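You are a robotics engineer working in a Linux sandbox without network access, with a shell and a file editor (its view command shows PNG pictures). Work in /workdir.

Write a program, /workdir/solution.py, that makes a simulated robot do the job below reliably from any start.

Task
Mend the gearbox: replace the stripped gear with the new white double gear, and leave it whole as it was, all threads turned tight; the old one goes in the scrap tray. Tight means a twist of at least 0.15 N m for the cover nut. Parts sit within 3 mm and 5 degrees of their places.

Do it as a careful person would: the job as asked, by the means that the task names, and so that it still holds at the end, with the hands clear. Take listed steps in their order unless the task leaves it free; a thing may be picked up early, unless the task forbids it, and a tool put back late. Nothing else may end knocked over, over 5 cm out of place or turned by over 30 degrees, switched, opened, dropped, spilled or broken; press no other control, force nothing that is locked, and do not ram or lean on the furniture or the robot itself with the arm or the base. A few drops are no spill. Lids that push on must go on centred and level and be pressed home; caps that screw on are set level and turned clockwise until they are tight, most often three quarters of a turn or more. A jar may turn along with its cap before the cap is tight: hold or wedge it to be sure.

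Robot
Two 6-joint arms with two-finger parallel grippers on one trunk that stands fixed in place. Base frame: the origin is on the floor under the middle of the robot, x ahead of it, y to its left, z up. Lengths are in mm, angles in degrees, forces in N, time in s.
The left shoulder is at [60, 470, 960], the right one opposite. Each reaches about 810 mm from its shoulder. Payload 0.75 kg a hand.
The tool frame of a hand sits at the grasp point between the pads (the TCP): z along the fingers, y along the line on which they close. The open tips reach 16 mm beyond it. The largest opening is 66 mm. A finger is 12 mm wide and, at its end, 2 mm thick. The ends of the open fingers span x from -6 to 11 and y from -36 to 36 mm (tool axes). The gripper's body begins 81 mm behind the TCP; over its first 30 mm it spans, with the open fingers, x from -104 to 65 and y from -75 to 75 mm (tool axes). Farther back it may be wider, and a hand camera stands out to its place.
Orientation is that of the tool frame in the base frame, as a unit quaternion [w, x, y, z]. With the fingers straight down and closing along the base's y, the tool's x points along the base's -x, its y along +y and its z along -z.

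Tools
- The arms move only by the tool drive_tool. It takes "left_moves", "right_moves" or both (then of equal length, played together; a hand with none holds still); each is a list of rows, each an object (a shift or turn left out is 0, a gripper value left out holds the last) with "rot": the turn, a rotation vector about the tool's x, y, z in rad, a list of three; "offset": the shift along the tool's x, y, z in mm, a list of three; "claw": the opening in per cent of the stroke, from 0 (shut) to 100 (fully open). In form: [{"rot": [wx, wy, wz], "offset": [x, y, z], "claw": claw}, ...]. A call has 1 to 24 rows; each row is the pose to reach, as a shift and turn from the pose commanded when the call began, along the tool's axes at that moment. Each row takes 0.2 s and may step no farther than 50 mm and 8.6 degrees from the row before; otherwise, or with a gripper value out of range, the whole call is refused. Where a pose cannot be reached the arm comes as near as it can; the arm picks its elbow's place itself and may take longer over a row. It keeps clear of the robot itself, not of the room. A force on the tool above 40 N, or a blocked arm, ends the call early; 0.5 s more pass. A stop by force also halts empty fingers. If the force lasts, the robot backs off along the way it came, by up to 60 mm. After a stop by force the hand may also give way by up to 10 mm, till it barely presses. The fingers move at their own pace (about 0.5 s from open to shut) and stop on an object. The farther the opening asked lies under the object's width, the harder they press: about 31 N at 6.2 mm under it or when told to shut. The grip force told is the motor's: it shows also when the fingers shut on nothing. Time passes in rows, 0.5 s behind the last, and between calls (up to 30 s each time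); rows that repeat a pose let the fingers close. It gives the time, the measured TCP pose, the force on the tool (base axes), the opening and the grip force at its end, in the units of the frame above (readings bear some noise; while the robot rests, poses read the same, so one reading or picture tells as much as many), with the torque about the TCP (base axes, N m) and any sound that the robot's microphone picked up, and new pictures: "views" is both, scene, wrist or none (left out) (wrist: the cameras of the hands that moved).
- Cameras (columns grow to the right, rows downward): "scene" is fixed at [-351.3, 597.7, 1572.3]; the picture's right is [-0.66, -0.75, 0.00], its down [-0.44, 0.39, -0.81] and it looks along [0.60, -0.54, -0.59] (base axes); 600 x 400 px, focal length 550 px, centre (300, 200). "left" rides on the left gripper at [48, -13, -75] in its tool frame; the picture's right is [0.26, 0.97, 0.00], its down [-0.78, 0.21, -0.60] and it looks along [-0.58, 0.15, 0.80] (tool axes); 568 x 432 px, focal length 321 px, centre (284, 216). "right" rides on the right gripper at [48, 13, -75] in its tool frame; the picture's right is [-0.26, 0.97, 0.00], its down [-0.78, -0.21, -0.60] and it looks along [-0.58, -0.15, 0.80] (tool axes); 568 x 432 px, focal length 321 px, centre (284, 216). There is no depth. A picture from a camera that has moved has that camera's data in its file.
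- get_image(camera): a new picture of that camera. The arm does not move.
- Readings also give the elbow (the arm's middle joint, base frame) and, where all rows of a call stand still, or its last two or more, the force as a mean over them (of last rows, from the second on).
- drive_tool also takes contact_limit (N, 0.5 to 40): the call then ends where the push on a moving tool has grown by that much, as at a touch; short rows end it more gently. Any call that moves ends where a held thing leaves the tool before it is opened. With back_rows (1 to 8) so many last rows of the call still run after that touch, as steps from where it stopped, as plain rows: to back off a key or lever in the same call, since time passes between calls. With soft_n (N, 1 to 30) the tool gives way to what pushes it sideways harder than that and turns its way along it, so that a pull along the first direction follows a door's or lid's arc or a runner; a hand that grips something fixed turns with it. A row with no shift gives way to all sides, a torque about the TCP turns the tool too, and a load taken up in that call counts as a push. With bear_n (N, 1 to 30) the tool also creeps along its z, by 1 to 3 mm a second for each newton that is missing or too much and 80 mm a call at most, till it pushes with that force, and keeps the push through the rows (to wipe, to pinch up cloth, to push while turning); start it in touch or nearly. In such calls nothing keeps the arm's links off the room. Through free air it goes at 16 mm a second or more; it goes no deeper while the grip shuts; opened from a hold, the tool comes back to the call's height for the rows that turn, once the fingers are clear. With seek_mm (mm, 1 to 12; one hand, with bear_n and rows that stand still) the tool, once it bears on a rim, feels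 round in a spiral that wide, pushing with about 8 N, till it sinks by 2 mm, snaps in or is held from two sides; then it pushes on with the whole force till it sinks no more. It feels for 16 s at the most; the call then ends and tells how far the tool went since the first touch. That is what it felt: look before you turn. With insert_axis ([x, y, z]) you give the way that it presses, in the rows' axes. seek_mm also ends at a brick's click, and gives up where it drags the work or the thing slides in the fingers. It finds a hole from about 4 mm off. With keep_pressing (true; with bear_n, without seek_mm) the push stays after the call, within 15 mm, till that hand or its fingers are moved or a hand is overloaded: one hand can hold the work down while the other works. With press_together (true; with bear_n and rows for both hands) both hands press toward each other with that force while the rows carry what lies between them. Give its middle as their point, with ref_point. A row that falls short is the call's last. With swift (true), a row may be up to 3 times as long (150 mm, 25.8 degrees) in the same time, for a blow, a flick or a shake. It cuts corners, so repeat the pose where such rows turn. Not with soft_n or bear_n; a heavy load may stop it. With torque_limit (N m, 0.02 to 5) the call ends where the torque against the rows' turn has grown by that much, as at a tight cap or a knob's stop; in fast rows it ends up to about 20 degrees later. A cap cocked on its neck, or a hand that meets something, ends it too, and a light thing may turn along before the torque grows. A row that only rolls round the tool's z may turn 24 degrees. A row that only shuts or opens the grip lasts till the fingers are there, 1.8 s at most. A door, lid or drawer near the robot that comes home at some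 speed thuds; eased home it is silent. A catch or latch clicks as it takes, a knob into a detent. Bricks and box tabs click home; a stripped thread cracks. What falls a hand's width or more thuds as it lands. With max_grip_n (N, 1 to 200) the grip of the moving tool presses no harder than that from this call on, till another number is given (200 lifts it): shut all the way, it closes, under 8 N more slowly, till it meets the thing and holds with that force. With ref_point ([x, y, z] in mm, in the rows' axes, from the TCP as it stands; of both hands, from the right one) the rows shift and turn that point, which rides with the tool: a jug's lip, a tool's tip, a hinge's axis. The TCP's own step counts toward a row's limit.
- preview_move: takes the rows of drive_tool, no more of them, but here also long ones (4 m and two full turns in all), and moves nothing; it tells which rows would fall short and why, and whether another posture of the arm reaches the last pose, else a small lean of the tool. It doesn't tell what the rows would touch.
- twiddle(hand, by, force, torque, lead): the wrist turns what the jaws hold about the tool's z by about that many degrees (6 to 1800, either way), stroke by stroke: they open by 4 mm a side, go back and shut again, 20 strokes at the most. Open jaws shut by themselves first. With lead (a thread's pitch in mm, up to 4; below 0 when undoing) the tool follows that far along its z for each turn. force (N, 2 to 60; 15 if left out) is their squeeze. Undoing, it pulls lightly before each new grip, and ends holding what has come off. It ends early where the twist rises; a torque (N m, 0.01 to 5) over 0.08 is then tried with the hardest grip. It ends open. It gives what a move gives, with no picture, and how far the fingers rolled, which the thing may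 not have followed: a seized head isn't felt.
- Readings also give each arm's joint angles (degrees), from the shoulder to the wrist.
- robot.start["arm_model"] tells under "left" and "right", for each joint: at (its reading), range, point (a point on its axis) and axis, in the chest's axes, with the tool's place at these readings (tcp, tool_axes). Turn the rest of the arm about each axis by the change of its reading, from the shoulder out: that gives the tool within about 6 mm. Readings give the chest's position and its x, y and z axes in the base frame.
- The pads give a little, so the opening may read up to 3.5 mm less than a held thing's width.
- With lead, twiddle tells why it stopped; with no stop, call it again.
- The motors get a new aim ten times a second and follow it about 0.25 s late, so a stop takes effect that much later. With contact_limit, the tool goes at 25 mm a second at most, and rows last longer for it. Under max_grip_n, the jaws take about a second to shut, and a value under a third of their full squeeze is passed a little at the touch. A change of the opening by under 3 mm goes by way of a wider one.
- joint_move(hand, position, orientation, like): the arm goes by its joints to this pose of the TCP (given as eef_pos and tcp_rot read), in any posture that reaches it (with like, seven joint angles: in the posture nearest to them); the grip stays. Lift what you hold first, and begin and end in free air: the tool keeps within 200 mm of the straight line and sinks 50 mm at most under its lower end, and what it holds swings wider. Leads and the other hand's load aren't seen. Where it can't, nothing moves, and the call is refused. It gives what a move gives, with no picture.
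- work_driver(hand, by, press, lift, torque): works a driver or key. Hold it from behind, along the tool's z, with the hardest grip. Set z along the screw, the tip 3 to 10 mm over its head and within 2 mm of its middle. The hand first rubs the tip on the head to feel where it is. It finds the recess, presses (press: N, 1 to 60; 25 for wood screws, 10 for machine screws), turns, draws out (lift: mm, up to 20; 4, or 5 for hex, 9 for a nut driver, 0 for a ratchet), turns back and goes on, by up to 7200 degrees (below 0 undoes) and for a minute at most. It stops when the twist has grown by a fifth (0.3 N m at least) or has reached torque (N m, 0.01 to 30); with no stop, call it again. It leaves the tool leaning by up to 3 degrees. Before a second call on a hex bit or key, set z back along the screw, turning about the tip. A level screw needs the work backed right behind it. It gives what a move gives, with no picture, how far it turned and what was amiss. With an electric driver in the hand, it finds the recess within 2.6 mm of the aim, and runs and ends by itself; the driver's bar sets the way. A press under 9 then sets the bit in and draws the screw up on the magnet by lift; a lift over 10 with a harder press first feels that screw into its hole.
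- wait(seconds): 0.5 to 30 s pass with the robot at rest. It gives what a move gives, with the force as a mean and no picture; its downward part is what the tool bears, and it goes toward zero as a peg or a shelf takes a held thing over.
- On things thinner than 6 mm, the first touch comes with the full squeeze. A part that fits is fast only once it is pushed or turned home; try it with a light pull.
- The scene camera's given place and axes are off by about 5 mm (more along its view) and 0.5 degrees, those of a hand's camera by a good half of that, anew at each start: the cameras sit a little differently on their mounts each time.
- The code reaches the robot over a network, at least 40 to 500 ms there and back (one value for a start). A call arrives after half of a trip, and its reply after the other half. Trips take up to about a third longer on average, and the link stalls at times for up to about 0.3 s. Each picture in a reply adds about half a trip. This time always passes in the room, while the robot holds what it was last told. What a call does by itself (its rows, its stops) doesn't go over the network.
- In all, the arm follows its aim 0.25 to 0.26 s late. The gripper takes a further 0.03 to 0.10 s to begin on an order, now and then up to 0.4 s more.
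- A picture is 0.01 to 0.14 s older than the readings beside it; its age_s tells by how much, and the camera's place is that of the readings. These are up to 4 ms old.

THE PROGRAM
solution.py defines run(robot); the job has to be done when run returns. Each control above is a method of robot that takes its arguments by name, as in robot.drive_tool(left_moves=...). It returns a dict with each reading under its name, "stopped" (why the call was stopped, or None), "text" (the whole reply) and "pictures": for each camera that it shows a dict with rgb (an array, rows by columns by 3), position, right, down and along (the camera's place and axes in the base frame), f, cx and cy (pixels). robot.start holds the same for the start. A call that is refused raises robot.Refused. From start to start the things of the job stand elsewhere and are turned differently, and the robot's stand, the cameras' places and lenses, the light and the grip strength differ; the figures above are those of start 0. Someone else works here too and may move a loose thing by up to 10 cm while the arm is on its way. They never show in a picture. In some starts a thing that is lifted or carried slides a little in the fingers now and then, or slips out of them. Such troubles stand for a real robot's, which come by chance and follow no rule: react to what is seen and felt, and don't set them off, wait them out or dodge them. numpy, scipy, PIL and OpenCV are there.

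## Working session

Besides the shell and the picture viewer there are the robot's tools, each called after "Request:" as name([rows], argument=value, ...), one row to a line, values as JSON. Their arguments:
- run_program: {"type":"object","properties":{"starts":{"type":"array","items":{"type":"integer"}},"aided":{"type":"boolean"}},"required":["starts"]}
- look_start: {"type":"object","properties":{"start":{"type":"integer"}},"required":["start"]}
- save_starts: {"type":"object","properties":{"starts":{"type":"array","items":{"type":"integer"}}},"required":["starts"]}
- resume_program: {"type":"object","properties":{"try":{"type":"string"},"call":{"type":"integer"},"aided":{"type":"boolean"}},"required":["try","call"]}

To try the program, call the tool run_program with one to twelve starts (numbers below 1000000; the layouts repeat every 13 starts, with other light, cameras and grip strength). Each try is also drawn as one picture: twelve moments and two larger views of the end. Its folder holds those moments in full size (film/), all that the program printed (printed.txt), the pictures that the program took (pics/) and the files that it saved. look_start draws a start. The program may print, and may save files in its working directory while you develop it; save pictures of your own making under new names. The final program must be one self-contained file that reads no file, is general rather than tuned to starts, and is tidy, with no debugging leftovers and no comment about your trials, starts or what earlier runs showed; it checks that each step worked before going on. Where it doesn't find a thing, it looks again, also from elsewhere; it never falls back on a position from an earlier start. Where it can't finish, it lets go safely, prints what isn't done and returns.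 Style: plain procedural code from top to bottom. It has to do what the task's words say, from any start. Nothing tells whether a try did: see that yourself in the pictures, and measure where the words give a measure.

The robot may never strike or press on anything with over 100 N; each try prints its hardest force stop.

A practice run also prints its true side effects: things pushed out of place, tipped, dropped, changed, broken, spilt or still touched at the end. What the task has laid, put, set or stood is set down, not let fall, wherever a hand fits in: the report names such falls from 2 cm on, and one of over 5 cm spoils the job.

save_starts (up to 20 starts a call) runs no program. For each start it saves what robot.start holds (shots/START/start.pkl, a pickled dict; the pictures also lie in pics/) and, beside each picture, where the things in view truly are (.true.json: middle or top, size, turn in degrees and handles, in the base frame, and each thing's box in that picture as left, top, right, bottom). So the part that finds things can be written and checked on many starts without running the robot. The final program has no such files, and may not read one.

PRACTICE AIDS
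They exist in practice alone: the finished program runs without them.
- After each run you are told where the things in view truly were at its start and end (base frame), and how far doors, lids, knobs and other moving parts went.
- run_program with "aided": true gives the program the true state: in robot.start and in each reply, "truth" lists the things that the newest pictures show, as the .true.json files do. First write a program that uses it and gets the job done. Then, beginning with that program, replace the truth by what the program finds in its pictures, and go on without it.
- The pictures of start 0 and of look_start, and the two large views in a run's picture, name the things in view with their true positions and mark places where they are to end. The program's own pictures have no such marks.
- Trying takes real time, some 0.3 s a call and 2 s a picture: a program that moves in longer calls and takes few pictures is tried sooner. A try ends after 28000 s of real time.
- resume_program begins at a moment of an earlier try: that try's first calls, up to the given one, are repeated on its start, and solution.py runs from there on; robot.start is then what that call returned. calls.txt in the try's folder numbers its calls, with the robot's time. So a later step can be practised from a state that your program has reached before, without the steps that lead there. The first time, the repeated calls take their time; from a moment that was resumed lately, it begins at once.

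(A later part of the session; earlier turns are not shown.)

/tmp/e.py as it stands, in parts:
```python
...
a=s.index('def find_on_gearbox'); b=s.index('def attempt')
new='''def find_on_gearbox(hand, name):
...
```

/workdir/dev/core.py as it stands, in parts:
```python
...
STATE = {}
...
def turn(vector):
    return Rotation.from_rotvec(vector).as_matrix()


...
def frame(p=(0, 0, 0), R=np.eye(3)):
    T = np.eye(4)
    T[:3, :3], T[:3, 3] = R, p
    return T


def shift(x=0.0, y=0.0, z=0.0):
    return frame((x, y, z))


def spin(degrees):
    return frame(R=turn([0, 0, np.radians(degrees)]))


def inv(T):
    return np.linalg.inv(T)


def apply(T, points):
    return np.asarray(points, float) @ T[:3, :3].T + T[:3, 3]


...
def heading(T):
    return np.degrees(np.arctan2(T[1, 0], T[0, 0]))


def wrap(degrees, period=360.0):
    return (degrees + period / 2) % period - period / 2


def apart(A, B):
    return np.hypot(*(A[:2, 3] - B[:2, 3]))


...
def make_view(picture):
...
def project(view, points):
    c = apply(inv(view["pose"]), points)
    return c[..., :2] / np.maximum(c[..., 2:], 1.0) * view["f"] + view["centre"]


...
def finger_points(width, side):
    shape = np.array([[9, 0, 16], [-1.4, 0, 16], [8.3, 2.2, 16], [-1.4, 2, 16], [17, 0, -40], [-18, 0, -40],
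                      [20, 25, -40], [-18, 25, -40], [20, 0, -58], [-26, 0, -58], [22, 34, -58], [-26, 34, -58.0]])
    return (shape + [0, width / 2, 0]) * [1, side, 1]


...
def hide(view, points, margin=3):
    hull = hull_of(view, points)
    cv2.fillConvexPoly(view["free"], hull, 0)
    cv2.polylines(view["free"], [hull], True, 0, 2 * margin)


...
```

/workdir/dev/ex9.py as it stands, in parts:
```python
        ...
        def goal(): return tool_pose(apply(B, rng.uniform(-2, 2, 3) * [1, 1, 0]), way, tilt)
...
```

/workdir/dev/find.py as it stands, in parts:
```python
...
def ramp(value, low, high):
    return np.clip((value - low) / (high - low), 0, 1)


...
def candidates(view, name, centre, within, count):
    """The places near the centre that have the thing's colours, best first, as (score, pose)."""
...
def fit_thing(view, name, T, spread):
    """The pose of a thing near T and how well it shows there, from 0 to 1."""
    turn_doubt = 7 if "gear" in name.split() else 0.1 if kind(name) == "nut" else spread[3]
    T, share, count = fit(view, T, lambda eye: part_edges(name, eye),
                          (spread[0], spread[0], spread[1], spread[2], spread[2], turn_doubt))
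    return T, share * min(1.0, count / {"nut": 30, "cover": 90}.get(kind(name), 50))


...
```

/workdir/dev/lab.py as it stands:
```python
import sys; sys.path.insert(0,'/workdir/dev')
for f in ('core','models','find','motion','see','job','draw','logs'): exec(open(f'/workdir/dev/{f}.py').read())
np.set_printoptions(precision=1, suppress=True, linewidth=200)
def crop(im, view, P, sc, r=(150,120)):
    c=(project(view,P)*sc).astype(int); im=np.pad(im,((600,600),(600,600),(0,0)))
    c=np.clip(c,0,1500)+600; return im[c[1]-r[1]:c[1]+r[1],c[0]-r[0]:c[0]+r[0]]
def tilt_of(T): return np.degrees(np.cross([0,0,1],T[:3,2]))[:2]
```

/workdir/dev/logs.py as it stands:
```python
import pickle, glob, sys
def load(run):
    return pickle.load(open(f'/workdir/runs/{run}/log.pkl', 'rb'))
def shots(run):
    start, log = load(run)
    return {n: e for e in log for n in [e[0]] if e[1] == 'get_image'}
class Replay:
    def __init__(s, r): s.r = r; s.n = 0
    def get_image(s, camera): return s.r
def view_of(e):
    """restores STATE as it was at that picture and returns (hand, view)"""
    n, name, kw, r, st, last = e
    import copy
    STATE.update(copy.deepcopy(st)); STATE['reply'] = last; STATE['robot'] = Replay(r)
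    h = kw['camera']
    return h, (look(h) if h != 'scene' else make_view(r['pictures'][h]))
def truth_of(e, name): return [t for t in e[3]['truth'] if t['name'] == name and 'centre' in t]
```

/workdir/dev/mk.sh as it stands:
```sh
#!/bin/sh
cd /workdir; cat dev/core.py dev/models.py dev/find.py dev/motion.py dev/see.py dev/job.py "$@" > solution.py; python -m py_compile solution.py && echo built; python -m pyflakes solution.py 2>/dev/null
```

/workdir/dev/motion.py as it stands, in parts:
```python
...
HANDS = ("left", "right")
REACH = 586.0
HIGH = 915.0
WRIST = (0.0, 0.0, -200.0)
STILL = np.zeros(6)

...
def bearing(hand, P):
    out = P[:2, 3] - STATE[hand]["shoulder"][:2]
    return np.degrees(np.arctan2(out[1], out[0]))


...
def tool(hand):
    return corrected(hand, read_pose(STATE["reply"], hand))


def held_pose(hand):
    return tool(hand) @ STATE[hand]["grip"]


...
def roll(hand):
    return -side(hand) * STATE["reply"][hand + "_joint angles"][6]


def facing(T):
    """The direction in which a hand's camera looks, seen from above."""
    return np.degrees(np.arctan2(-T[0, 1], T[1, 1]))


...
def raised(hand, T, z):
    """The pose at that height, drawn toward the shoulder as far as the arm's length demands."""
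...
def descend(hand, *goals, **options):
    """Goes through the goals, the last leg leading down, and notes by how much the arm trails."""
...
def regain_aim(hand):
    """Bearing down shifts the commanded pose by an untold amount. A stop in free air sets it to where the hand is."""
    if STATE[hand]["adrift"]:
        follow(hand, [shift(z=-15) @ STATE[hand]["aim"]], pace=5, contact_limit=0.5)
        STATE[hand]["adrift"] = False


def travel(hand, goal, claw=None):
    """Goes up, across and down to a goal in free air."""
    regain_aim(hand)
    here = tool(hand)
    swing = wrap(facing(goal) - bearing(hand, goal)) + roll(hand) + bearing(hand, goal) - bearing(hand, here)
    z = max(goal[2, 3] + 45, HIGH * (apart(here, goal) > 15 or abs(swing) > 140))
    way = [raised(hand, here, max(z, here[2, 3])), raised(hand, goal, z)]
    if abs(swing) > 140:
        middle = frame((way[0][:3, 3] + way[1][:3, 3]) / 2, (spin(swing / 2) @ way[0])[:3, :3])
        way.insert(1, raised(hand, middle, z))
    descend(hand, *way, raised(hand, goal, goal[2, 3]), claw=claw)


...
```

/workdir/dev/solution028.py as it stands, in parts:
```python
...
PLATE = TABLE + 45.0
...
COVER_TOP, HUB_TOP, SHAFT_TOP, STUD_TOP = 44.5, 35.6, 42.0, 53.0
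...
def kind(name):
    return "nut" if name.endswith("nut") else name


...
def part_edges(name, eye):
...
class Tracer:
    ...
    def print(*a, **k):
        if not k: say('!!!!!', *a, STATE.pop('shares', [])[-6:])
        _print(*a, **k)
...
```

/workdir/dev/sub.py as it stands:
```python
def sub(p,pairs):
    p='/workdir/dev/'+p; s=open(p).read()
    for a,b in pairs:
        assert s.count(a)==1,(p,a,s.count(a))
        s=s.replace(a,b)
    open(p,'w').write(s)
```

View /workdir/runs/032_start137/film.png

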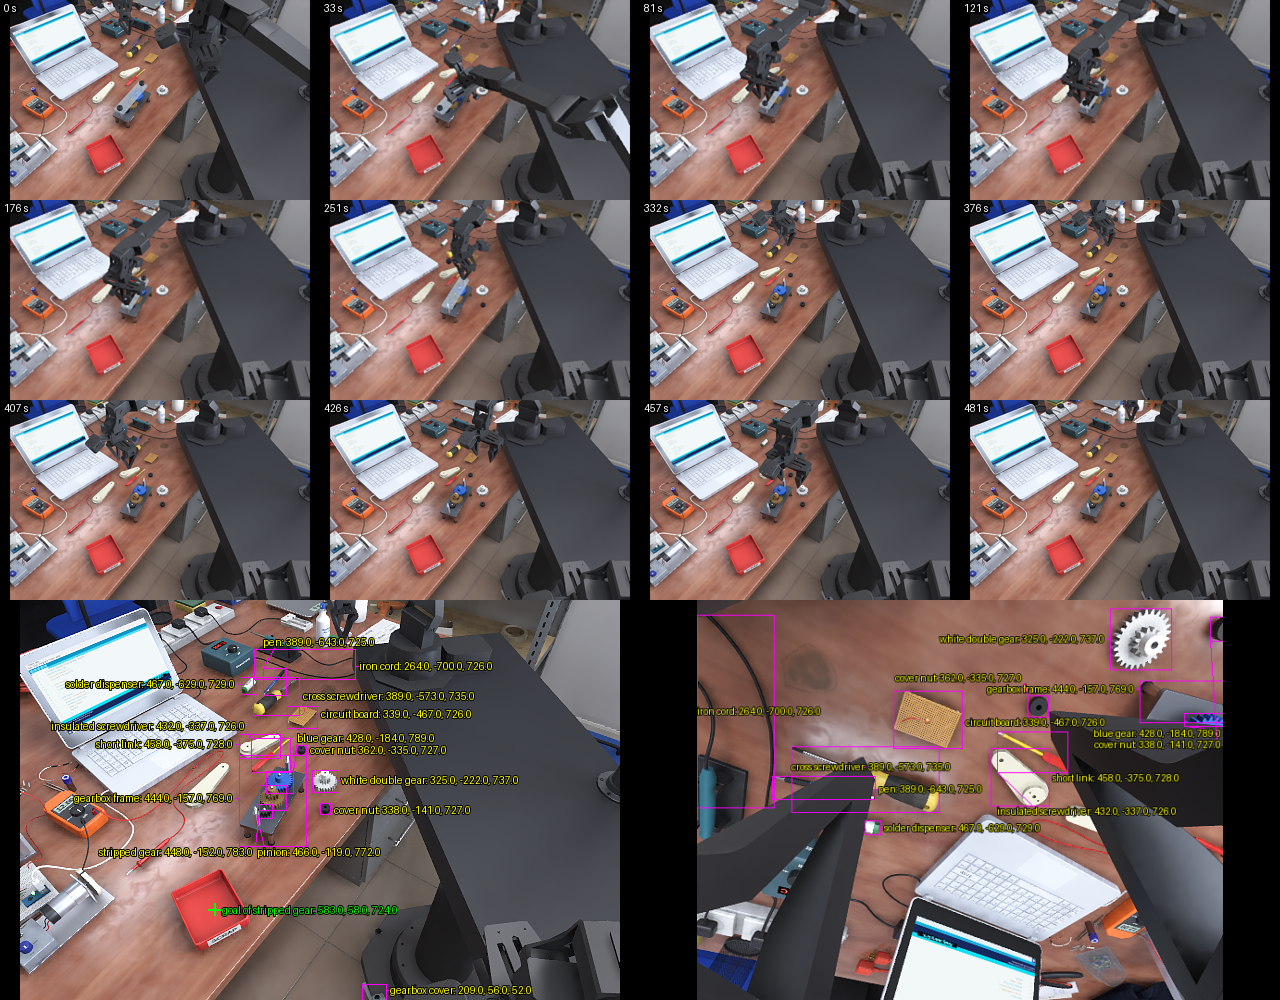

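```bash
cd /workdir/dev; cat > slides.py <<'EOF'
exec(open('/workdir/dev/lab.py').read())
import glob, os, sys, collections
cnt=collections.Counter()
for d in sorted(sum((glob.glob('/workdir/runs/%s_start*'%p) for p in sys.argv[1:]),[])):
    run=os.path.basename(d)
    try: start,log=load(run)
    except Exception as ex: continue
    last={}; out=[]
    for k,(n,name,kw,r,st,lastr) in enumerate(log):
        for h in HANDS:
            if h not in st: continue
            held=st[h]['holds']
            if not held: last.pop(h,None); continue
            g=st[h]['grip']
            if h not in last: last[h]=[g,0,0]; cnt[kind(held)]+=1
            elif not np.allclose(g,last[h][0]):
                last[h][1]+=1
                dz=g[:3,3]-last[h][0][:3,3]; ang=np.degrees(np.arccos(min(1,g[:3,2]@last[h][0][:3,2])))
                if last[h][1]>1 and not last[h][2] and (np.linalg.norm(dz)>1.5 or ang>2.5): out.append('%d %s d%s a%.0f z%.0f'%(n,held,dz,ang,g[2,3]))
                last[h][0]=g
            if name=='drive_tool' and ('bear_n' in kw or 'contact_limit' in kw and kw['contact_limit']>1): last[h][2]=1
    if out: print(run,' | '.join(out),flush=True)
print(cnt)
EOF
timeout 570 python slides.py 026 027 028 029 031
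```

```text
026_start70 222 white gear d[-2.7  0.3  0.1] a5 z42
026_start74 310 cover d[0.1 0.  1.8] a0 z19
026_start77 174 cover d[-0.1 -0.1  4.1] a1 z23
026_start78 363 right nut d[0.4 0.1 1.8] a0 z20
027_start80 156 cover d[ 0.5 -0.   4.5] a1 z22
027_start85 84 left nut d[1.9 0.6 0.9] a0 z22 | 195 stripped gear d[ 0.9 -0.1  1.1] a3 z42 | 306 cover d[0.3 0.2 4.3] a2 z21
027_start86 232 white gear d[0.1 0.2 2.2] a0 z43
028_start92 146 cover d[ 0.  -0.   2.7] a1 z21
028_start94 335 cover d[-0.8 -0.4  1. ] a3 z17
028_start97 66 left nut d[ 0.2 -0.1  1.9] a1 z20
028_start98 426 left nut d[0.3 0.1 1.9] a0 z21
028_start99 303 cover d[ 0.6  0.5 -1.3] a1 z16
029_start106 183 blue gear d[ 2.6 -0.   2.6] a5 z33 | 277 blue gear d[1.2 0.1 1.2] a2 z31 | 464 left nut d[1.1 0.1 1.1] a0 z20
029_start110 157 cover d[ 0.3 -0.1  4.7] a1 z22
029_start111 172 right nut d[0.  0.2 2.1] a0 z22 | 284 blue gear d[ 0.5 -0.   2.5] a0 z32
031_start116 266 blue gear d[-0.3 -0.1  1.7] a1 z31 | 302 cover d[ 1.4 -0.9  1.2] a2 z19 | 304 cover d[-1.1  0.8  2.3] a2 z21
031_start119 188 blue gear d[1.2 0.1 1.3] a2 z31
031_start121 147 cover d[-0.1 -0.1  4.2] a2 z21
031_start125 206 stripped gear d[-0.1  0.   3.4] a2 z45 | 275 blue gear d[1.6 0.1 5.8] a6 z37
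Counter({'nut': 237, 'cover': 123, 'blue gear': 119, 'stripped gear': 61, 'white gear': 59})
```

```bash
cd /workdir/runs/032_start137; ls film; python - <<'EOF'
import json,glob,os
for f in sorted(glob.glob('pics/*.json')):
    j=json.load(open(f)); n=os.path.basename(f)
    if 160<int(n[:3])<260 and 'scene' not in n: print(n,[round(x) for x in j['position']], end='; ')
EOF
echo; awk '$2>262 && $2<335' calls.txt | tr '\n' ';'
```

```text
00_0s.png
01_33s.png
02_81s.png
03_121s.png
04_176s.png
05_251s.png
06_332s.png
07_376s.png
08_407s.png
09_426s.png
10_457s.png
11_481s.png
161_right.json [442, -187, 906]; 169_right.json [441, -186, 906]; 174_right.json [440, -186, 907]; 180_right.json [442, -187, 908]; 184_right.json [441, -186, 908]; 189_right.json [441, -187, 909]; 193_right.json [442, -187, 909]; 201_right.json [356, -238, 927]; 203_right.json [315, -340, 848]; 209_right.json [312, -340, 848]; 211_right.json [406, -186, 943]; 213_right.json [408, -186, 917]; 216_right.json [407, -190, 896]; 221_right.json [408, -188, 923]; 225_right.json [345, -224, 1003]; 228_right.json [348, -232, 1003]; 230_right.json [278, -235, 1004]; 233_right.json [348, -232, 1004]; 235_right.json [429, -218, 1003]; 238_right.json [348, -232, 1000]; 240_right.json [353, -101, 1006]; 243_right.json [349, -232, 1000]; 245_right.json [333, -343, 1004]; 248_right.json [349, -230, 1005]; 250_right.json [278, -235, 1001]; 253_right.json [652, -304, 880]; 256_right.json [342, -230, 1006]; 259_right.json [349, -230, 1004]; 
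161 264.3 s drive_tool;162 264.5 s get_image;163 265.6 s drive_tool;164 266.8 s drive_tool;165 270.3 s drive_tool;166 271.2 s drive_tool;167 272.7 s drive_tool;168 274.9 s drive_tool;169 275.1 s get_image;170 278.6 s drive_tool;171 278.8 s get_image;172 281.6 s drive_tool;173 282.6 s drive_tool;174 284.0 s drive_tool;175 286.0 s drive_tool;176 286.2 s get_image;177 289.5 s drive_tool;178 289.9 s get_image;179 291.1 s drive_tool;180 291.4 s get_image;181 292.7 s drive_tool;182 293.7 s drive_tool;183 293.9 s get_image;184 295.0 s drive_tool;185 296.7 s drive_tool;186 298.5 s drive_tool;187 298.7 s get_image;188 301.1 s drive_tool;189 303.1 s drive_tool;190 305.0 s drive_tool;191 305.2 s get_image;192 305.9 s get_image;193 308.1 s drive_tool;194 308.3 s get_image;195 310.8 s drive_tool;196 311.1 s get_image;197 311.8 s get_image;198 314.4 s drive_tool;199 314.6 s get_image;200 317.2 s drive_tool;201 317.4 s get_image;202 318.1 s get_image;203 320.7 s drive_tool;204 320.9 s get_image;205 323.9 s drive_tool;206 324.2 s get_image;207 324.8 s get_image;208 327.8 s drive_tool;209 328.0 s get_image;210 330.8 s drive_tool;211 331.1 s get_image;212 331.7 s get_image;213 334.5 s drive_tool;214 334.7 s get_image;
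```

```bash
cd /workdir/runs/032_start137; ls pics | grep png | awk -F_ '$1>=213 && $1<=256' | tr '\n' ' '; python - <<'EOF'
from PIL import Image, ImageDraw
import glob,os
fs=[f for f in sorted(glob.glob('pics/*.png')) if int(os.path.basename(f)[:3]) in (216,221,225,226,228,253)]
M=Image.new('RGB',(568*3,432*2))
for k,f in enumerate(fs[:6]):
    im=Image.open(f).convert('RGB').resize((568,432)); ImageDraw.Draw(im).text((4,4),os.path.basename(f),fill='yellow'); M.paste(im,(k%3*568,k//3*432))
M.save('/tmp/a.png')
EOF
```

```text
213_right.png 216_right.png 221_right.png 225_right.png 226_scene.png 228_right.png 230_right.png 231_scene.png 233_right.png 235_right.png 236_scene.png 238_right.png 240_right.png 241_scene.png 243_right.png 245_right.png 246_scene.png 248_right.png 250_right.png 251_scene.png 253_right.png 256_right.png 
```

View /tmp/a.png

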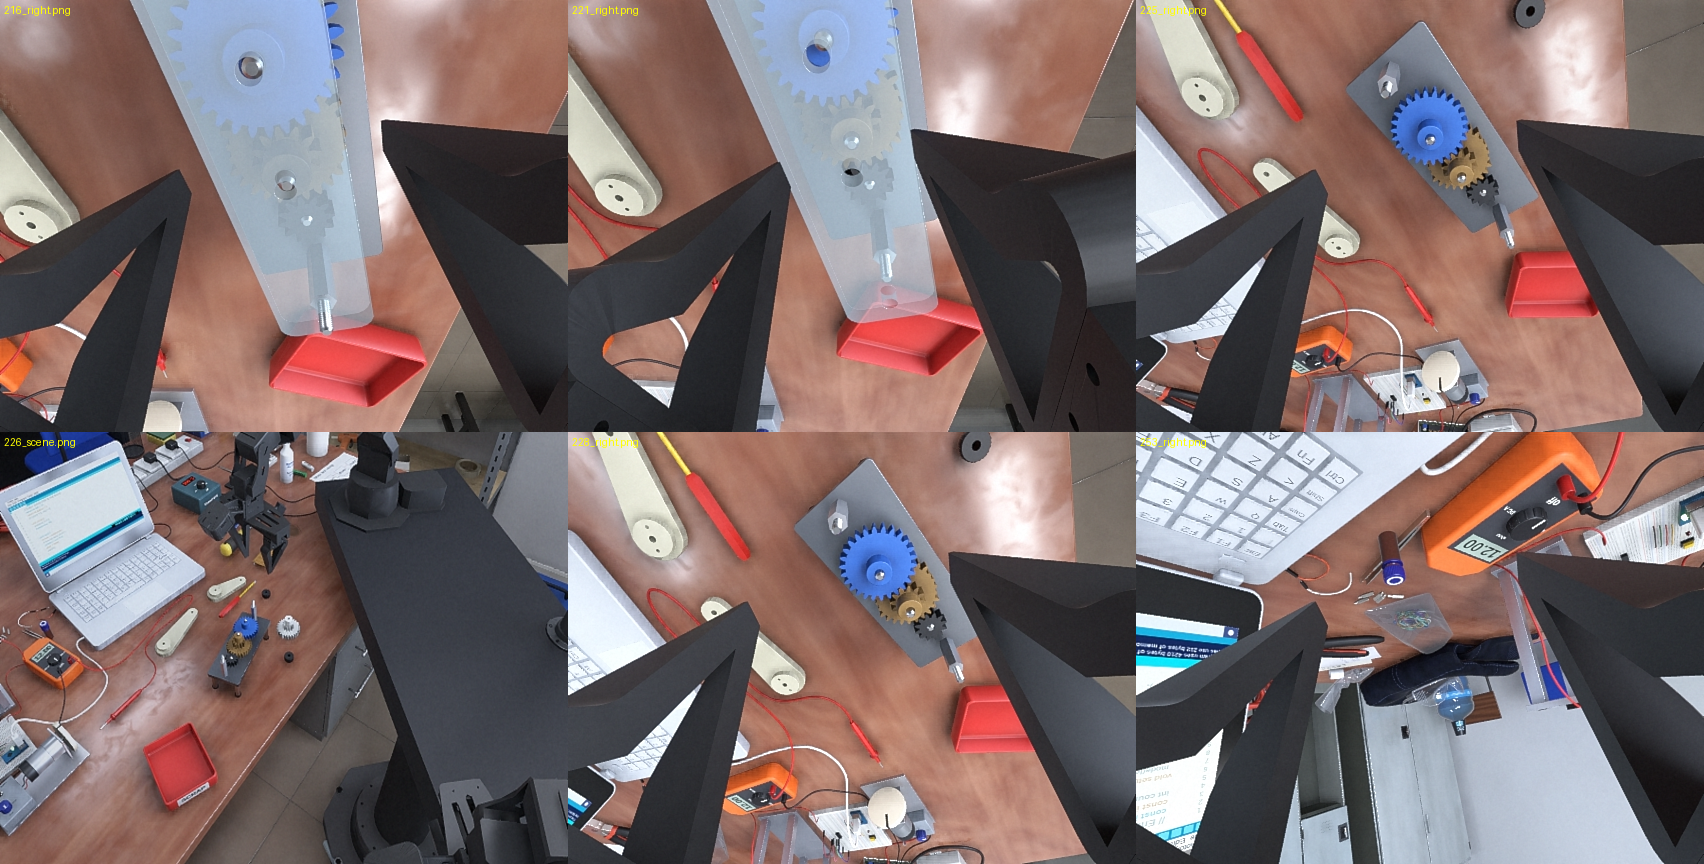

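```bash
cd /workdir
cd runs/032_start138; python - <<'EOF'
from PIL import Image, ImageDraw
import glob,os,json
fs=[f for f in sorted(glob.glob('pics/*right.png')) if int(os.path.basename(f)[:3])>=362]
print([os.path.basename(f) for f in fs])
M=Image.new('RGB',(568*3,432*2))
for k,f in enumerate(fs[1:7]):
    im=Image.open(f).convert('RGB'); ImageDraw.Draw(im).text((4,4),os.path.basename(f),fill='yellow'); M.paste(im,(k%3*568,k//3*432))
M.save('/tmp/a.png')
EOF
```

```text
['362_right.png', '365_right.png', '373_right.png', '375_right.png', '378_right.png', '381_right.png', '384_right.png', '387_right.png', '390_right.png', '394_right.png', '396_right.png', '399_right.png', '402_right.png', '405_right.png', '408_right.png', '411_right.png']
```

View /tmp/a.png

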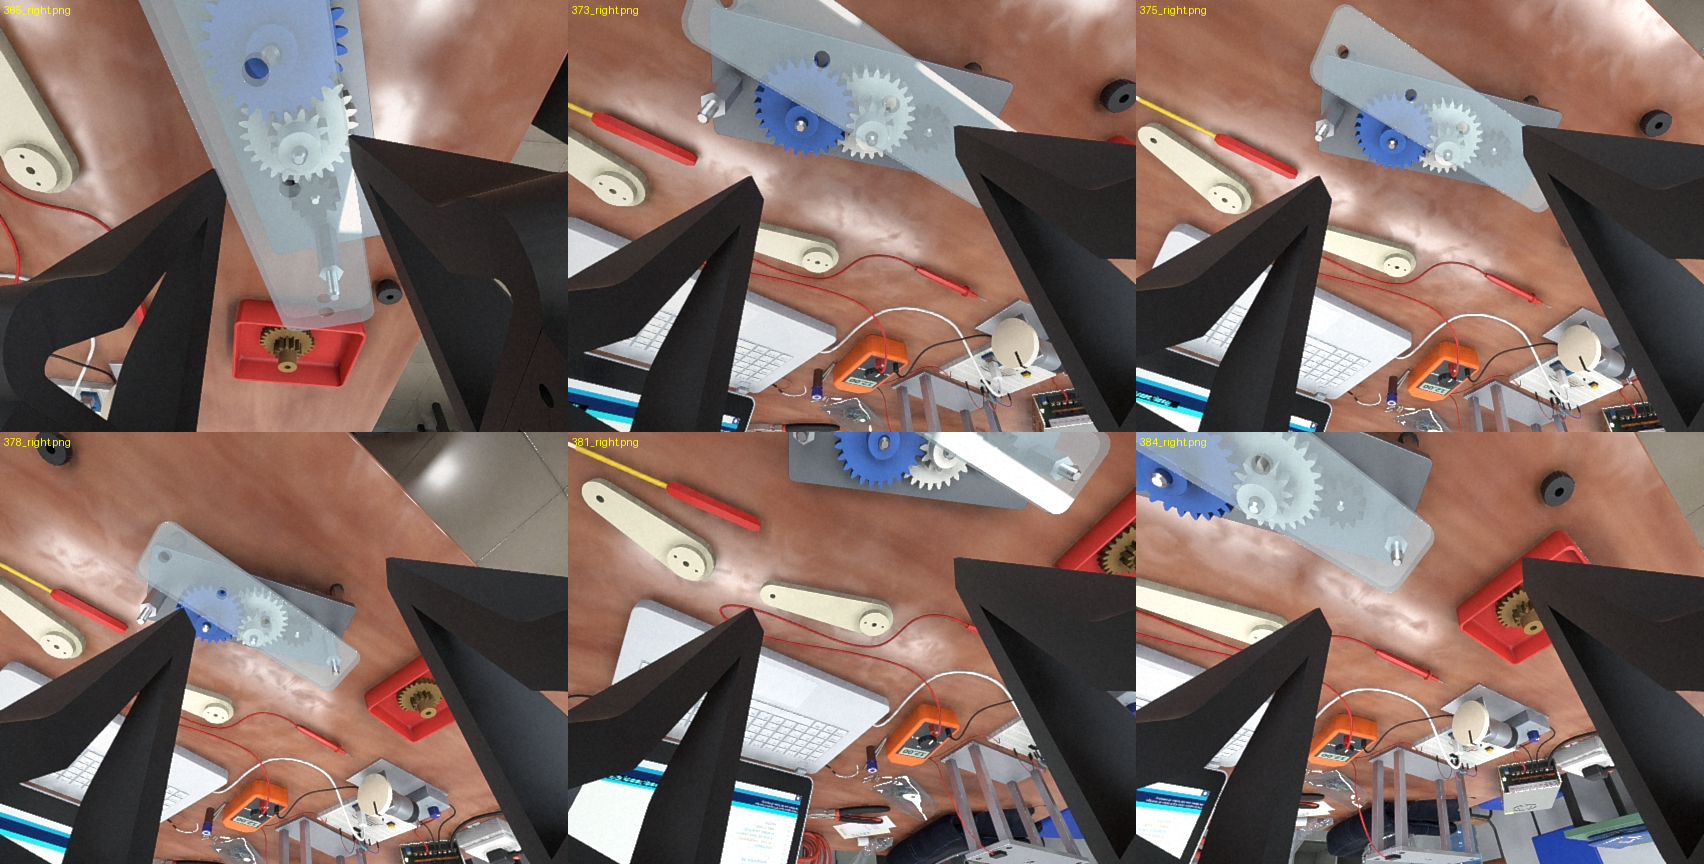

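```bash
cd /workdir/dev; python - <<'EOF'
from logs import *
S=shots('027_start89'); e=S[312]
for t in e[3]['truth']:
    if t['name'] in('gearbox cover','blue gear'): print(t)
EOF
cat resume.py; cat ex15.py; cat sub.py
cp -r /workdir/dev /workdir/dev_032 2>/dev/null; python - <<'EOF'
exec(open('/workdir/dev/lab.py').read())
import time
e=shots('031_start125')[323]; h,view=view_of(e); P=shift(360,-138,720)@spin(-50)
for sp in ((3,4,.5,3),(8,8,8,6)):
    t=time.process_time()
    for _ in range(10): fit_thing(view,'cover',P,sp)
    print((time.process_time()-t)/10)
t=time.process_time(); candidates(view,'cover',P[:3,3],120,4); print(time.process_time()-t)
EOF
```

```text
{'name': 'blue gear', 'centre': [363.0, -139.0, 789.0], 'size': [55.0, 56.0, 24.0], 'yaw': -179.0, 'tilt': 0, 'foot_top_z': [777.0, 801.0]}
{'name': 'gearbox cover', 'centre': [448.0, -266.0, 729.0], 'size': [176.0, 44.0, 8.0], 'yaw': -97.0, 'tilt': 176, 'foot_top_z': [720.0, 739.0]}

def restore(robot, run_name, n):
    start, log = pickle.load(open('/workdir/runs/%s/log.pkl' % run_name, 'rb'))
    e = next(e for e in log if e[0] == n + 1)
    STATE.update(e[4]); STATE.update(robot=Tracer(robot), reply=robot.start, views=[])
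    STATE['robot'].n = n
    for m in log:
        if m[0] <= n and m[1] == 'drive_tool': STATE['reply'] = m[3]
    for m in log:
        if m[1] == 'get_image' and m[0] < 12:
            cam = m[2]['camera']; v = make_view(m[3]['pictures'][cam])
            if cam != 'scene': v['read'] = v['pose'] @ inv(STATE[cam]['told mount'])
            STATE['views'].append((None if cam == 'scene' else cam, v))

def run(robot):
    restore(robot, '029_start113', 334)
    hand, name = 'left', 'right nut'
    try:
        say('===== holds_fast', holds_fast(hand)); seen()
        try: draw_off(hand, name)
        except Failed as e: say('!!!!! first', e)
        look(hand); seen()
        attempt(refit, name)
    except Failed as e: say('!!!!! END', e)
    finally: dump()
def sub(p,pairs):
    p='/workdir/dev/'+p; s=open(p).read()
    for a,b in pairs:
        assert s.count(a)==1,(p,a,s.count(a))
        s=s.replace(a,b)
    open(p,'w').write(s)
0.03672136299999999
0.037450421
0.11156240999999989
```

```bash
cd /workdir/dev; python - <<'EOF'
from sub import sub
sub('motion.py',[('''HIGH = 915.0
''','''HIGH = 915.0
CARRY = PLATE + STUD_TOP + 46
'''),
('''    """Goes up, across and down to a goal in free air."""
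    regain_aim(hand)
    here = tool(hand)
    swing = wrap(facing(goal) - bearing(hand, goal)) + roll(hand) + bearing(hand, goal) - bearing(hand, here)
    z = max(goal[2, 3] + 45, HIGH * (apart(here, goal) > 15 or abs(swing) > 140))
    way = [raised(hand, here, max(z, here[2, 3])), raised(hand, goal, z)]
    if abs(swing) > 140:
        middle = frame((way[0][:3, 3] + way[1][:3, 3]) / 2, (spin(swing / 2) @ way[0])[:3, :3])
        way.insert(1, raised(hand, middle, z))
    descend(hand, *way, raised(hand, goal, goal[2, 3]), claw=claw)
''','''    """Goes up, across and down to a goal in free air. A held part goes no higher than the gearbox demands,
    and is turned on the half of the way that is farther from it. A stage is the share of the way and of the turn."""
    regain_aim(hand)
    arm, here, box = STATE[hand], tool(hand), STATE["where"].get("gearbox")
    around, swing = bearing(hand, goal) - bearing(hand, here), wrap(facing(goal) - bearing(hand, goal)) + roll(hand)
    if arm["holds"]:
        z = max(goal[2, 3], CARRY + here[2, 3] - held_pose(hand)[2, 3])
        leaving = apart(here, box) < apart(goal, box)
        stages = ((0, 0), (0.6, 0), (0.8, 0.5)) if leaving else ((0.2, 0.5), (0.4, 1))
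    else:
        z = max(goal[2, 3] + 45, HIGH * (apart(here, goal) > 15 or abs(swing + around) > 140))
        stages = ((0.5, 0.5),) * int(abs(swing + around) > 140)
    start, end, lag = raised(hand, here, max(z, here[2, 3])), raised(hand, goal, z), arm["lag"]
    between = [frame(start[:3, 3] + gone * (end - start)[:3, 3], (spin(gone * around + turned * swing) @ start)[:3, :3])
               for gone, turned in stages]
    descend(hand, start, *(raised(hand, T, T[2, 3]) for T in between), end, raised(hand, goal, goal[2, 3]), claw=claw)
    if z < goal[2, 3] + 30:
        arm["lag"] = lag
''')])
EOF
cat > pics138.py <<'EOF'
exec(open('/workdir/dev/lab.py').read())
import json
from PIL import Image, ImageDraw
e=shots('031_start125')[323]; view_of(e)
def pic(path):
    j=json.load(open(path+'.json')); j['rgb']=np.array(Image.open(path+'.png').convert('RGB'))
    v=make_view(j); T=v['pose']@inv(STATE['right']['told mount'])
    for f in (1,-1): hide(v,apply(T,finger_points(66,f)),8)
    return v
def drawn(view,name,fits):
    im=Image.fromarray(view['rgb'].clip(0,255).astype(np.uint8)); d=ImageDraw.Draw(im)
    for T,col in fits:
        for p in project(view,apply(T,part_edges(name,apply(inv(T),view['pose'][:3,3]))[:,:3])): d.ellipse((p[0]-.6,p[1]-.6,p[0]+.6,p[1]+.6),fill=col)
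    return im
def sheet(ims,cols=3):
    M=Image.new('RGB',(568*cols,432*((len(ims)+cols-1)//cols)))
    for k,i in enumerate(ims): M.paste(i,(k%cols*568,k//cols*432))
    M.save('/tmp/a.png')
EOF
cat /workdir/runs/032_start138/pics/375_right.json | head -30
```

```text
{"position": [350.9, -88.5, 1001.9], "right": [-0.5739, 0.8178, 0.0421], "down": [0.6675, 0.4374, 0.6026], "along": [0.4744, 0.3739, -0.797], "f": 321.1, "cx": 284.0, "cy": 216.0, "age_s": 0.049}
```

```bash
cd /workdir/dev; cat > t_askew.py <<'EOF'
exec(open('/workdir/dev/pics138.py').read())
import time
_cm=colour_map
def colour_map(view,colour):
    if colour!='milky': return _cm(view,colour)
    logs=np.log(view['rgb']+12); light=logs.mean(2); wood=_cm(view,'wood'); light=light-np.average(light,weights=wood+1e-6)
    return _cm(view,'pale')*ramp(light,0,0.6)
_t=template
def template(name):
    p,y=_t(name)
    return ([('milky',)+q[1:] for q in p],y) if name=='cover' else (p,y)
ims=[]
for n in (373,375,378):
    view=pic('/workdir/runs/032_start138/pics/%d_right'%n); t=time.process_time(); fits=[]
    for level in range(20,101,20):
        low=dict(view,pose=shift(z=-level)@view['pose'])
        for s,g in candidates(low,'cover',np.array([420,-30.]),100,3):
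            for a in (0,180):
                for roll_ in (0,-30,30):
                    P=shift(z=level)@g@spin(a)@frame(R=turn([np.radians(roll_),0,0]))
                    T,sh=fit_thing(view,'cover',P,(5,8,8,4)); fits.append((T,sh,level,s))
    fits.sort(key=lambda f:-f[1])
    print(n,'%.1fs'%(time.process_time()-t))
    for T,sh,l,s in fits[:6]:
        T2,sh2=fit_thing(view,'cover',T,(2,4,4,2))
        print('   %.2f lvl %d sc %.2f'%(sh,l,s),T[:3,3],'%.0f'%heading(T),tilt_of(T),'-> %.2f'%sh2,T2[:3,3],tilt_of(T2))
    ims.append(drawn(view,'cover',[(fits[0][0],'red')]))
    ims.append(Image.fromarray((255*colour_map(view,'milky')).astype(np.uint8)).convert('RGB'))
sheet(ims[::2]+ims[1::2])
EOF
python t_askew.py
```

```text
373 5.9s
   0.89 lvl 100 sc 0.31 [398.1 -22.9 803.8] -86 [  5.3 -13.4] -> 0.89 [398.2 -22.9 803.9] [  5.4 -14.7]
   0.89 lvl 80 sc 0.30 [398.1 -22.9 803.8] -86 [  5.3 -13.6] -> 0.89 [398.2 -22.9 803.9] [  5.3 -14.9]
   0.89 lvl 80 sc 0.30 [398.3 -22.9 804. ] -86 [  5.6 -16.1] -> 0.89 [398.2 -22.9 803.9] [  5.4 -15.5]
   0.84 lvl 80 sc 0.28 [399.9 -48.9 802.1] 94 [  5.4 -17.1] -> 0.84 [399.9 -48.9 802. ] [  5.4 -16.3]
   0.83 lvl 80 sc 0.28 [399.6 -48.8 801.8] 93 [  5.2 -13.1] -> 0.84 [399.8 -48.8 801.8] [  5.3 -14.9]
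   0.67 lvl 80 sc 0.30 [397.6 -23.1 804. ] 93 [ 4.9 -9.2] -> 0.67 [397.8 -23.  803.8] [  4.9 -10. ]
375 5.6s
   0.87 lvl 60 sc 0.39 [396.  -20.6 803.7] -86 [  5.4 -14.4] -> 0.87 [395.9 -20.7 803.7] [  5.5 -13.2]
   0.87 lvl 80 sc 0.39 [396.  -20.7 803.8] -86 [  5.5 -14.7] -> 0.87 [395.9 -20.7 803.7] [  5.5 -13.4]
   0.87 lvl 100 sc 0.39 [396.  -20.7 803.9] -86 [  5.6 -15. ] -> 0.87 [395.9 -20.7 803.8] [  5.5 -13.5]
   0.87 lvl 60 sc 0.39 [395.7 -20.7 803.7] -86 [  5.4 -11.3] -> 0.87 [395.7 -20.7 803.8] [  5.5 -12. ]
   0.87 lvl 80 sc 0.39 [395.6 -20.7 803.8] -86 [  5.4 -11. ] -> 0.87 [395.7 -20.7 803.8] [  5.5 -11.9]
   0.87 lvl 100 sc 0.39 [395.5 -20.7 803.9] -86 [  5.5 -10.6] -> 0.87 [395.7 -20.7 803.8] [  5.5 -11.7]
378 5.8s
   0.86 lvl 80 sc 0.45 [394.1 -16.6 804.3] -87 [ 4.9 -9. ] -> 0.85 [394.1 -16.6 804.3] [ 5.  -9.6]
   0.86 lvl 100 sc 0.44 [394.  -16.6 804.5] -87 [ 4.9 -8.8] -> 0.85 [394.1 -16.6 804.3] [ 5.  -9.6]
   0.86 lvl 80 sc 0.45 [394.2 -16.6 804.2] -87 [  5.1 -10. ] -> 0.85 [394.1 -16.6 804.3] [ 5.1 -9.6]
   0.86 lvl 100 sc 0.44 [394.2 -16.6 804.3] -87 [ 5.1 -9.9] -> 0.85 [394.1 -16.6 804.3] [ 5.1 -9.6]
   0.85 lvl 80 sc 0.45 [394.1 -16.6 804.3] -87 [ 5.  -9.5] -> 0.85 [394.1 -16.6 804.3] [ 5.1 -9.6]
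   0.85 lvl 100 sc 0.44 [394.1 -16.6 804.4] -87 [ 5.  -9.3] -> 0.85 [394.1 -16.6 804.3] [ 5.  -9.6]
```

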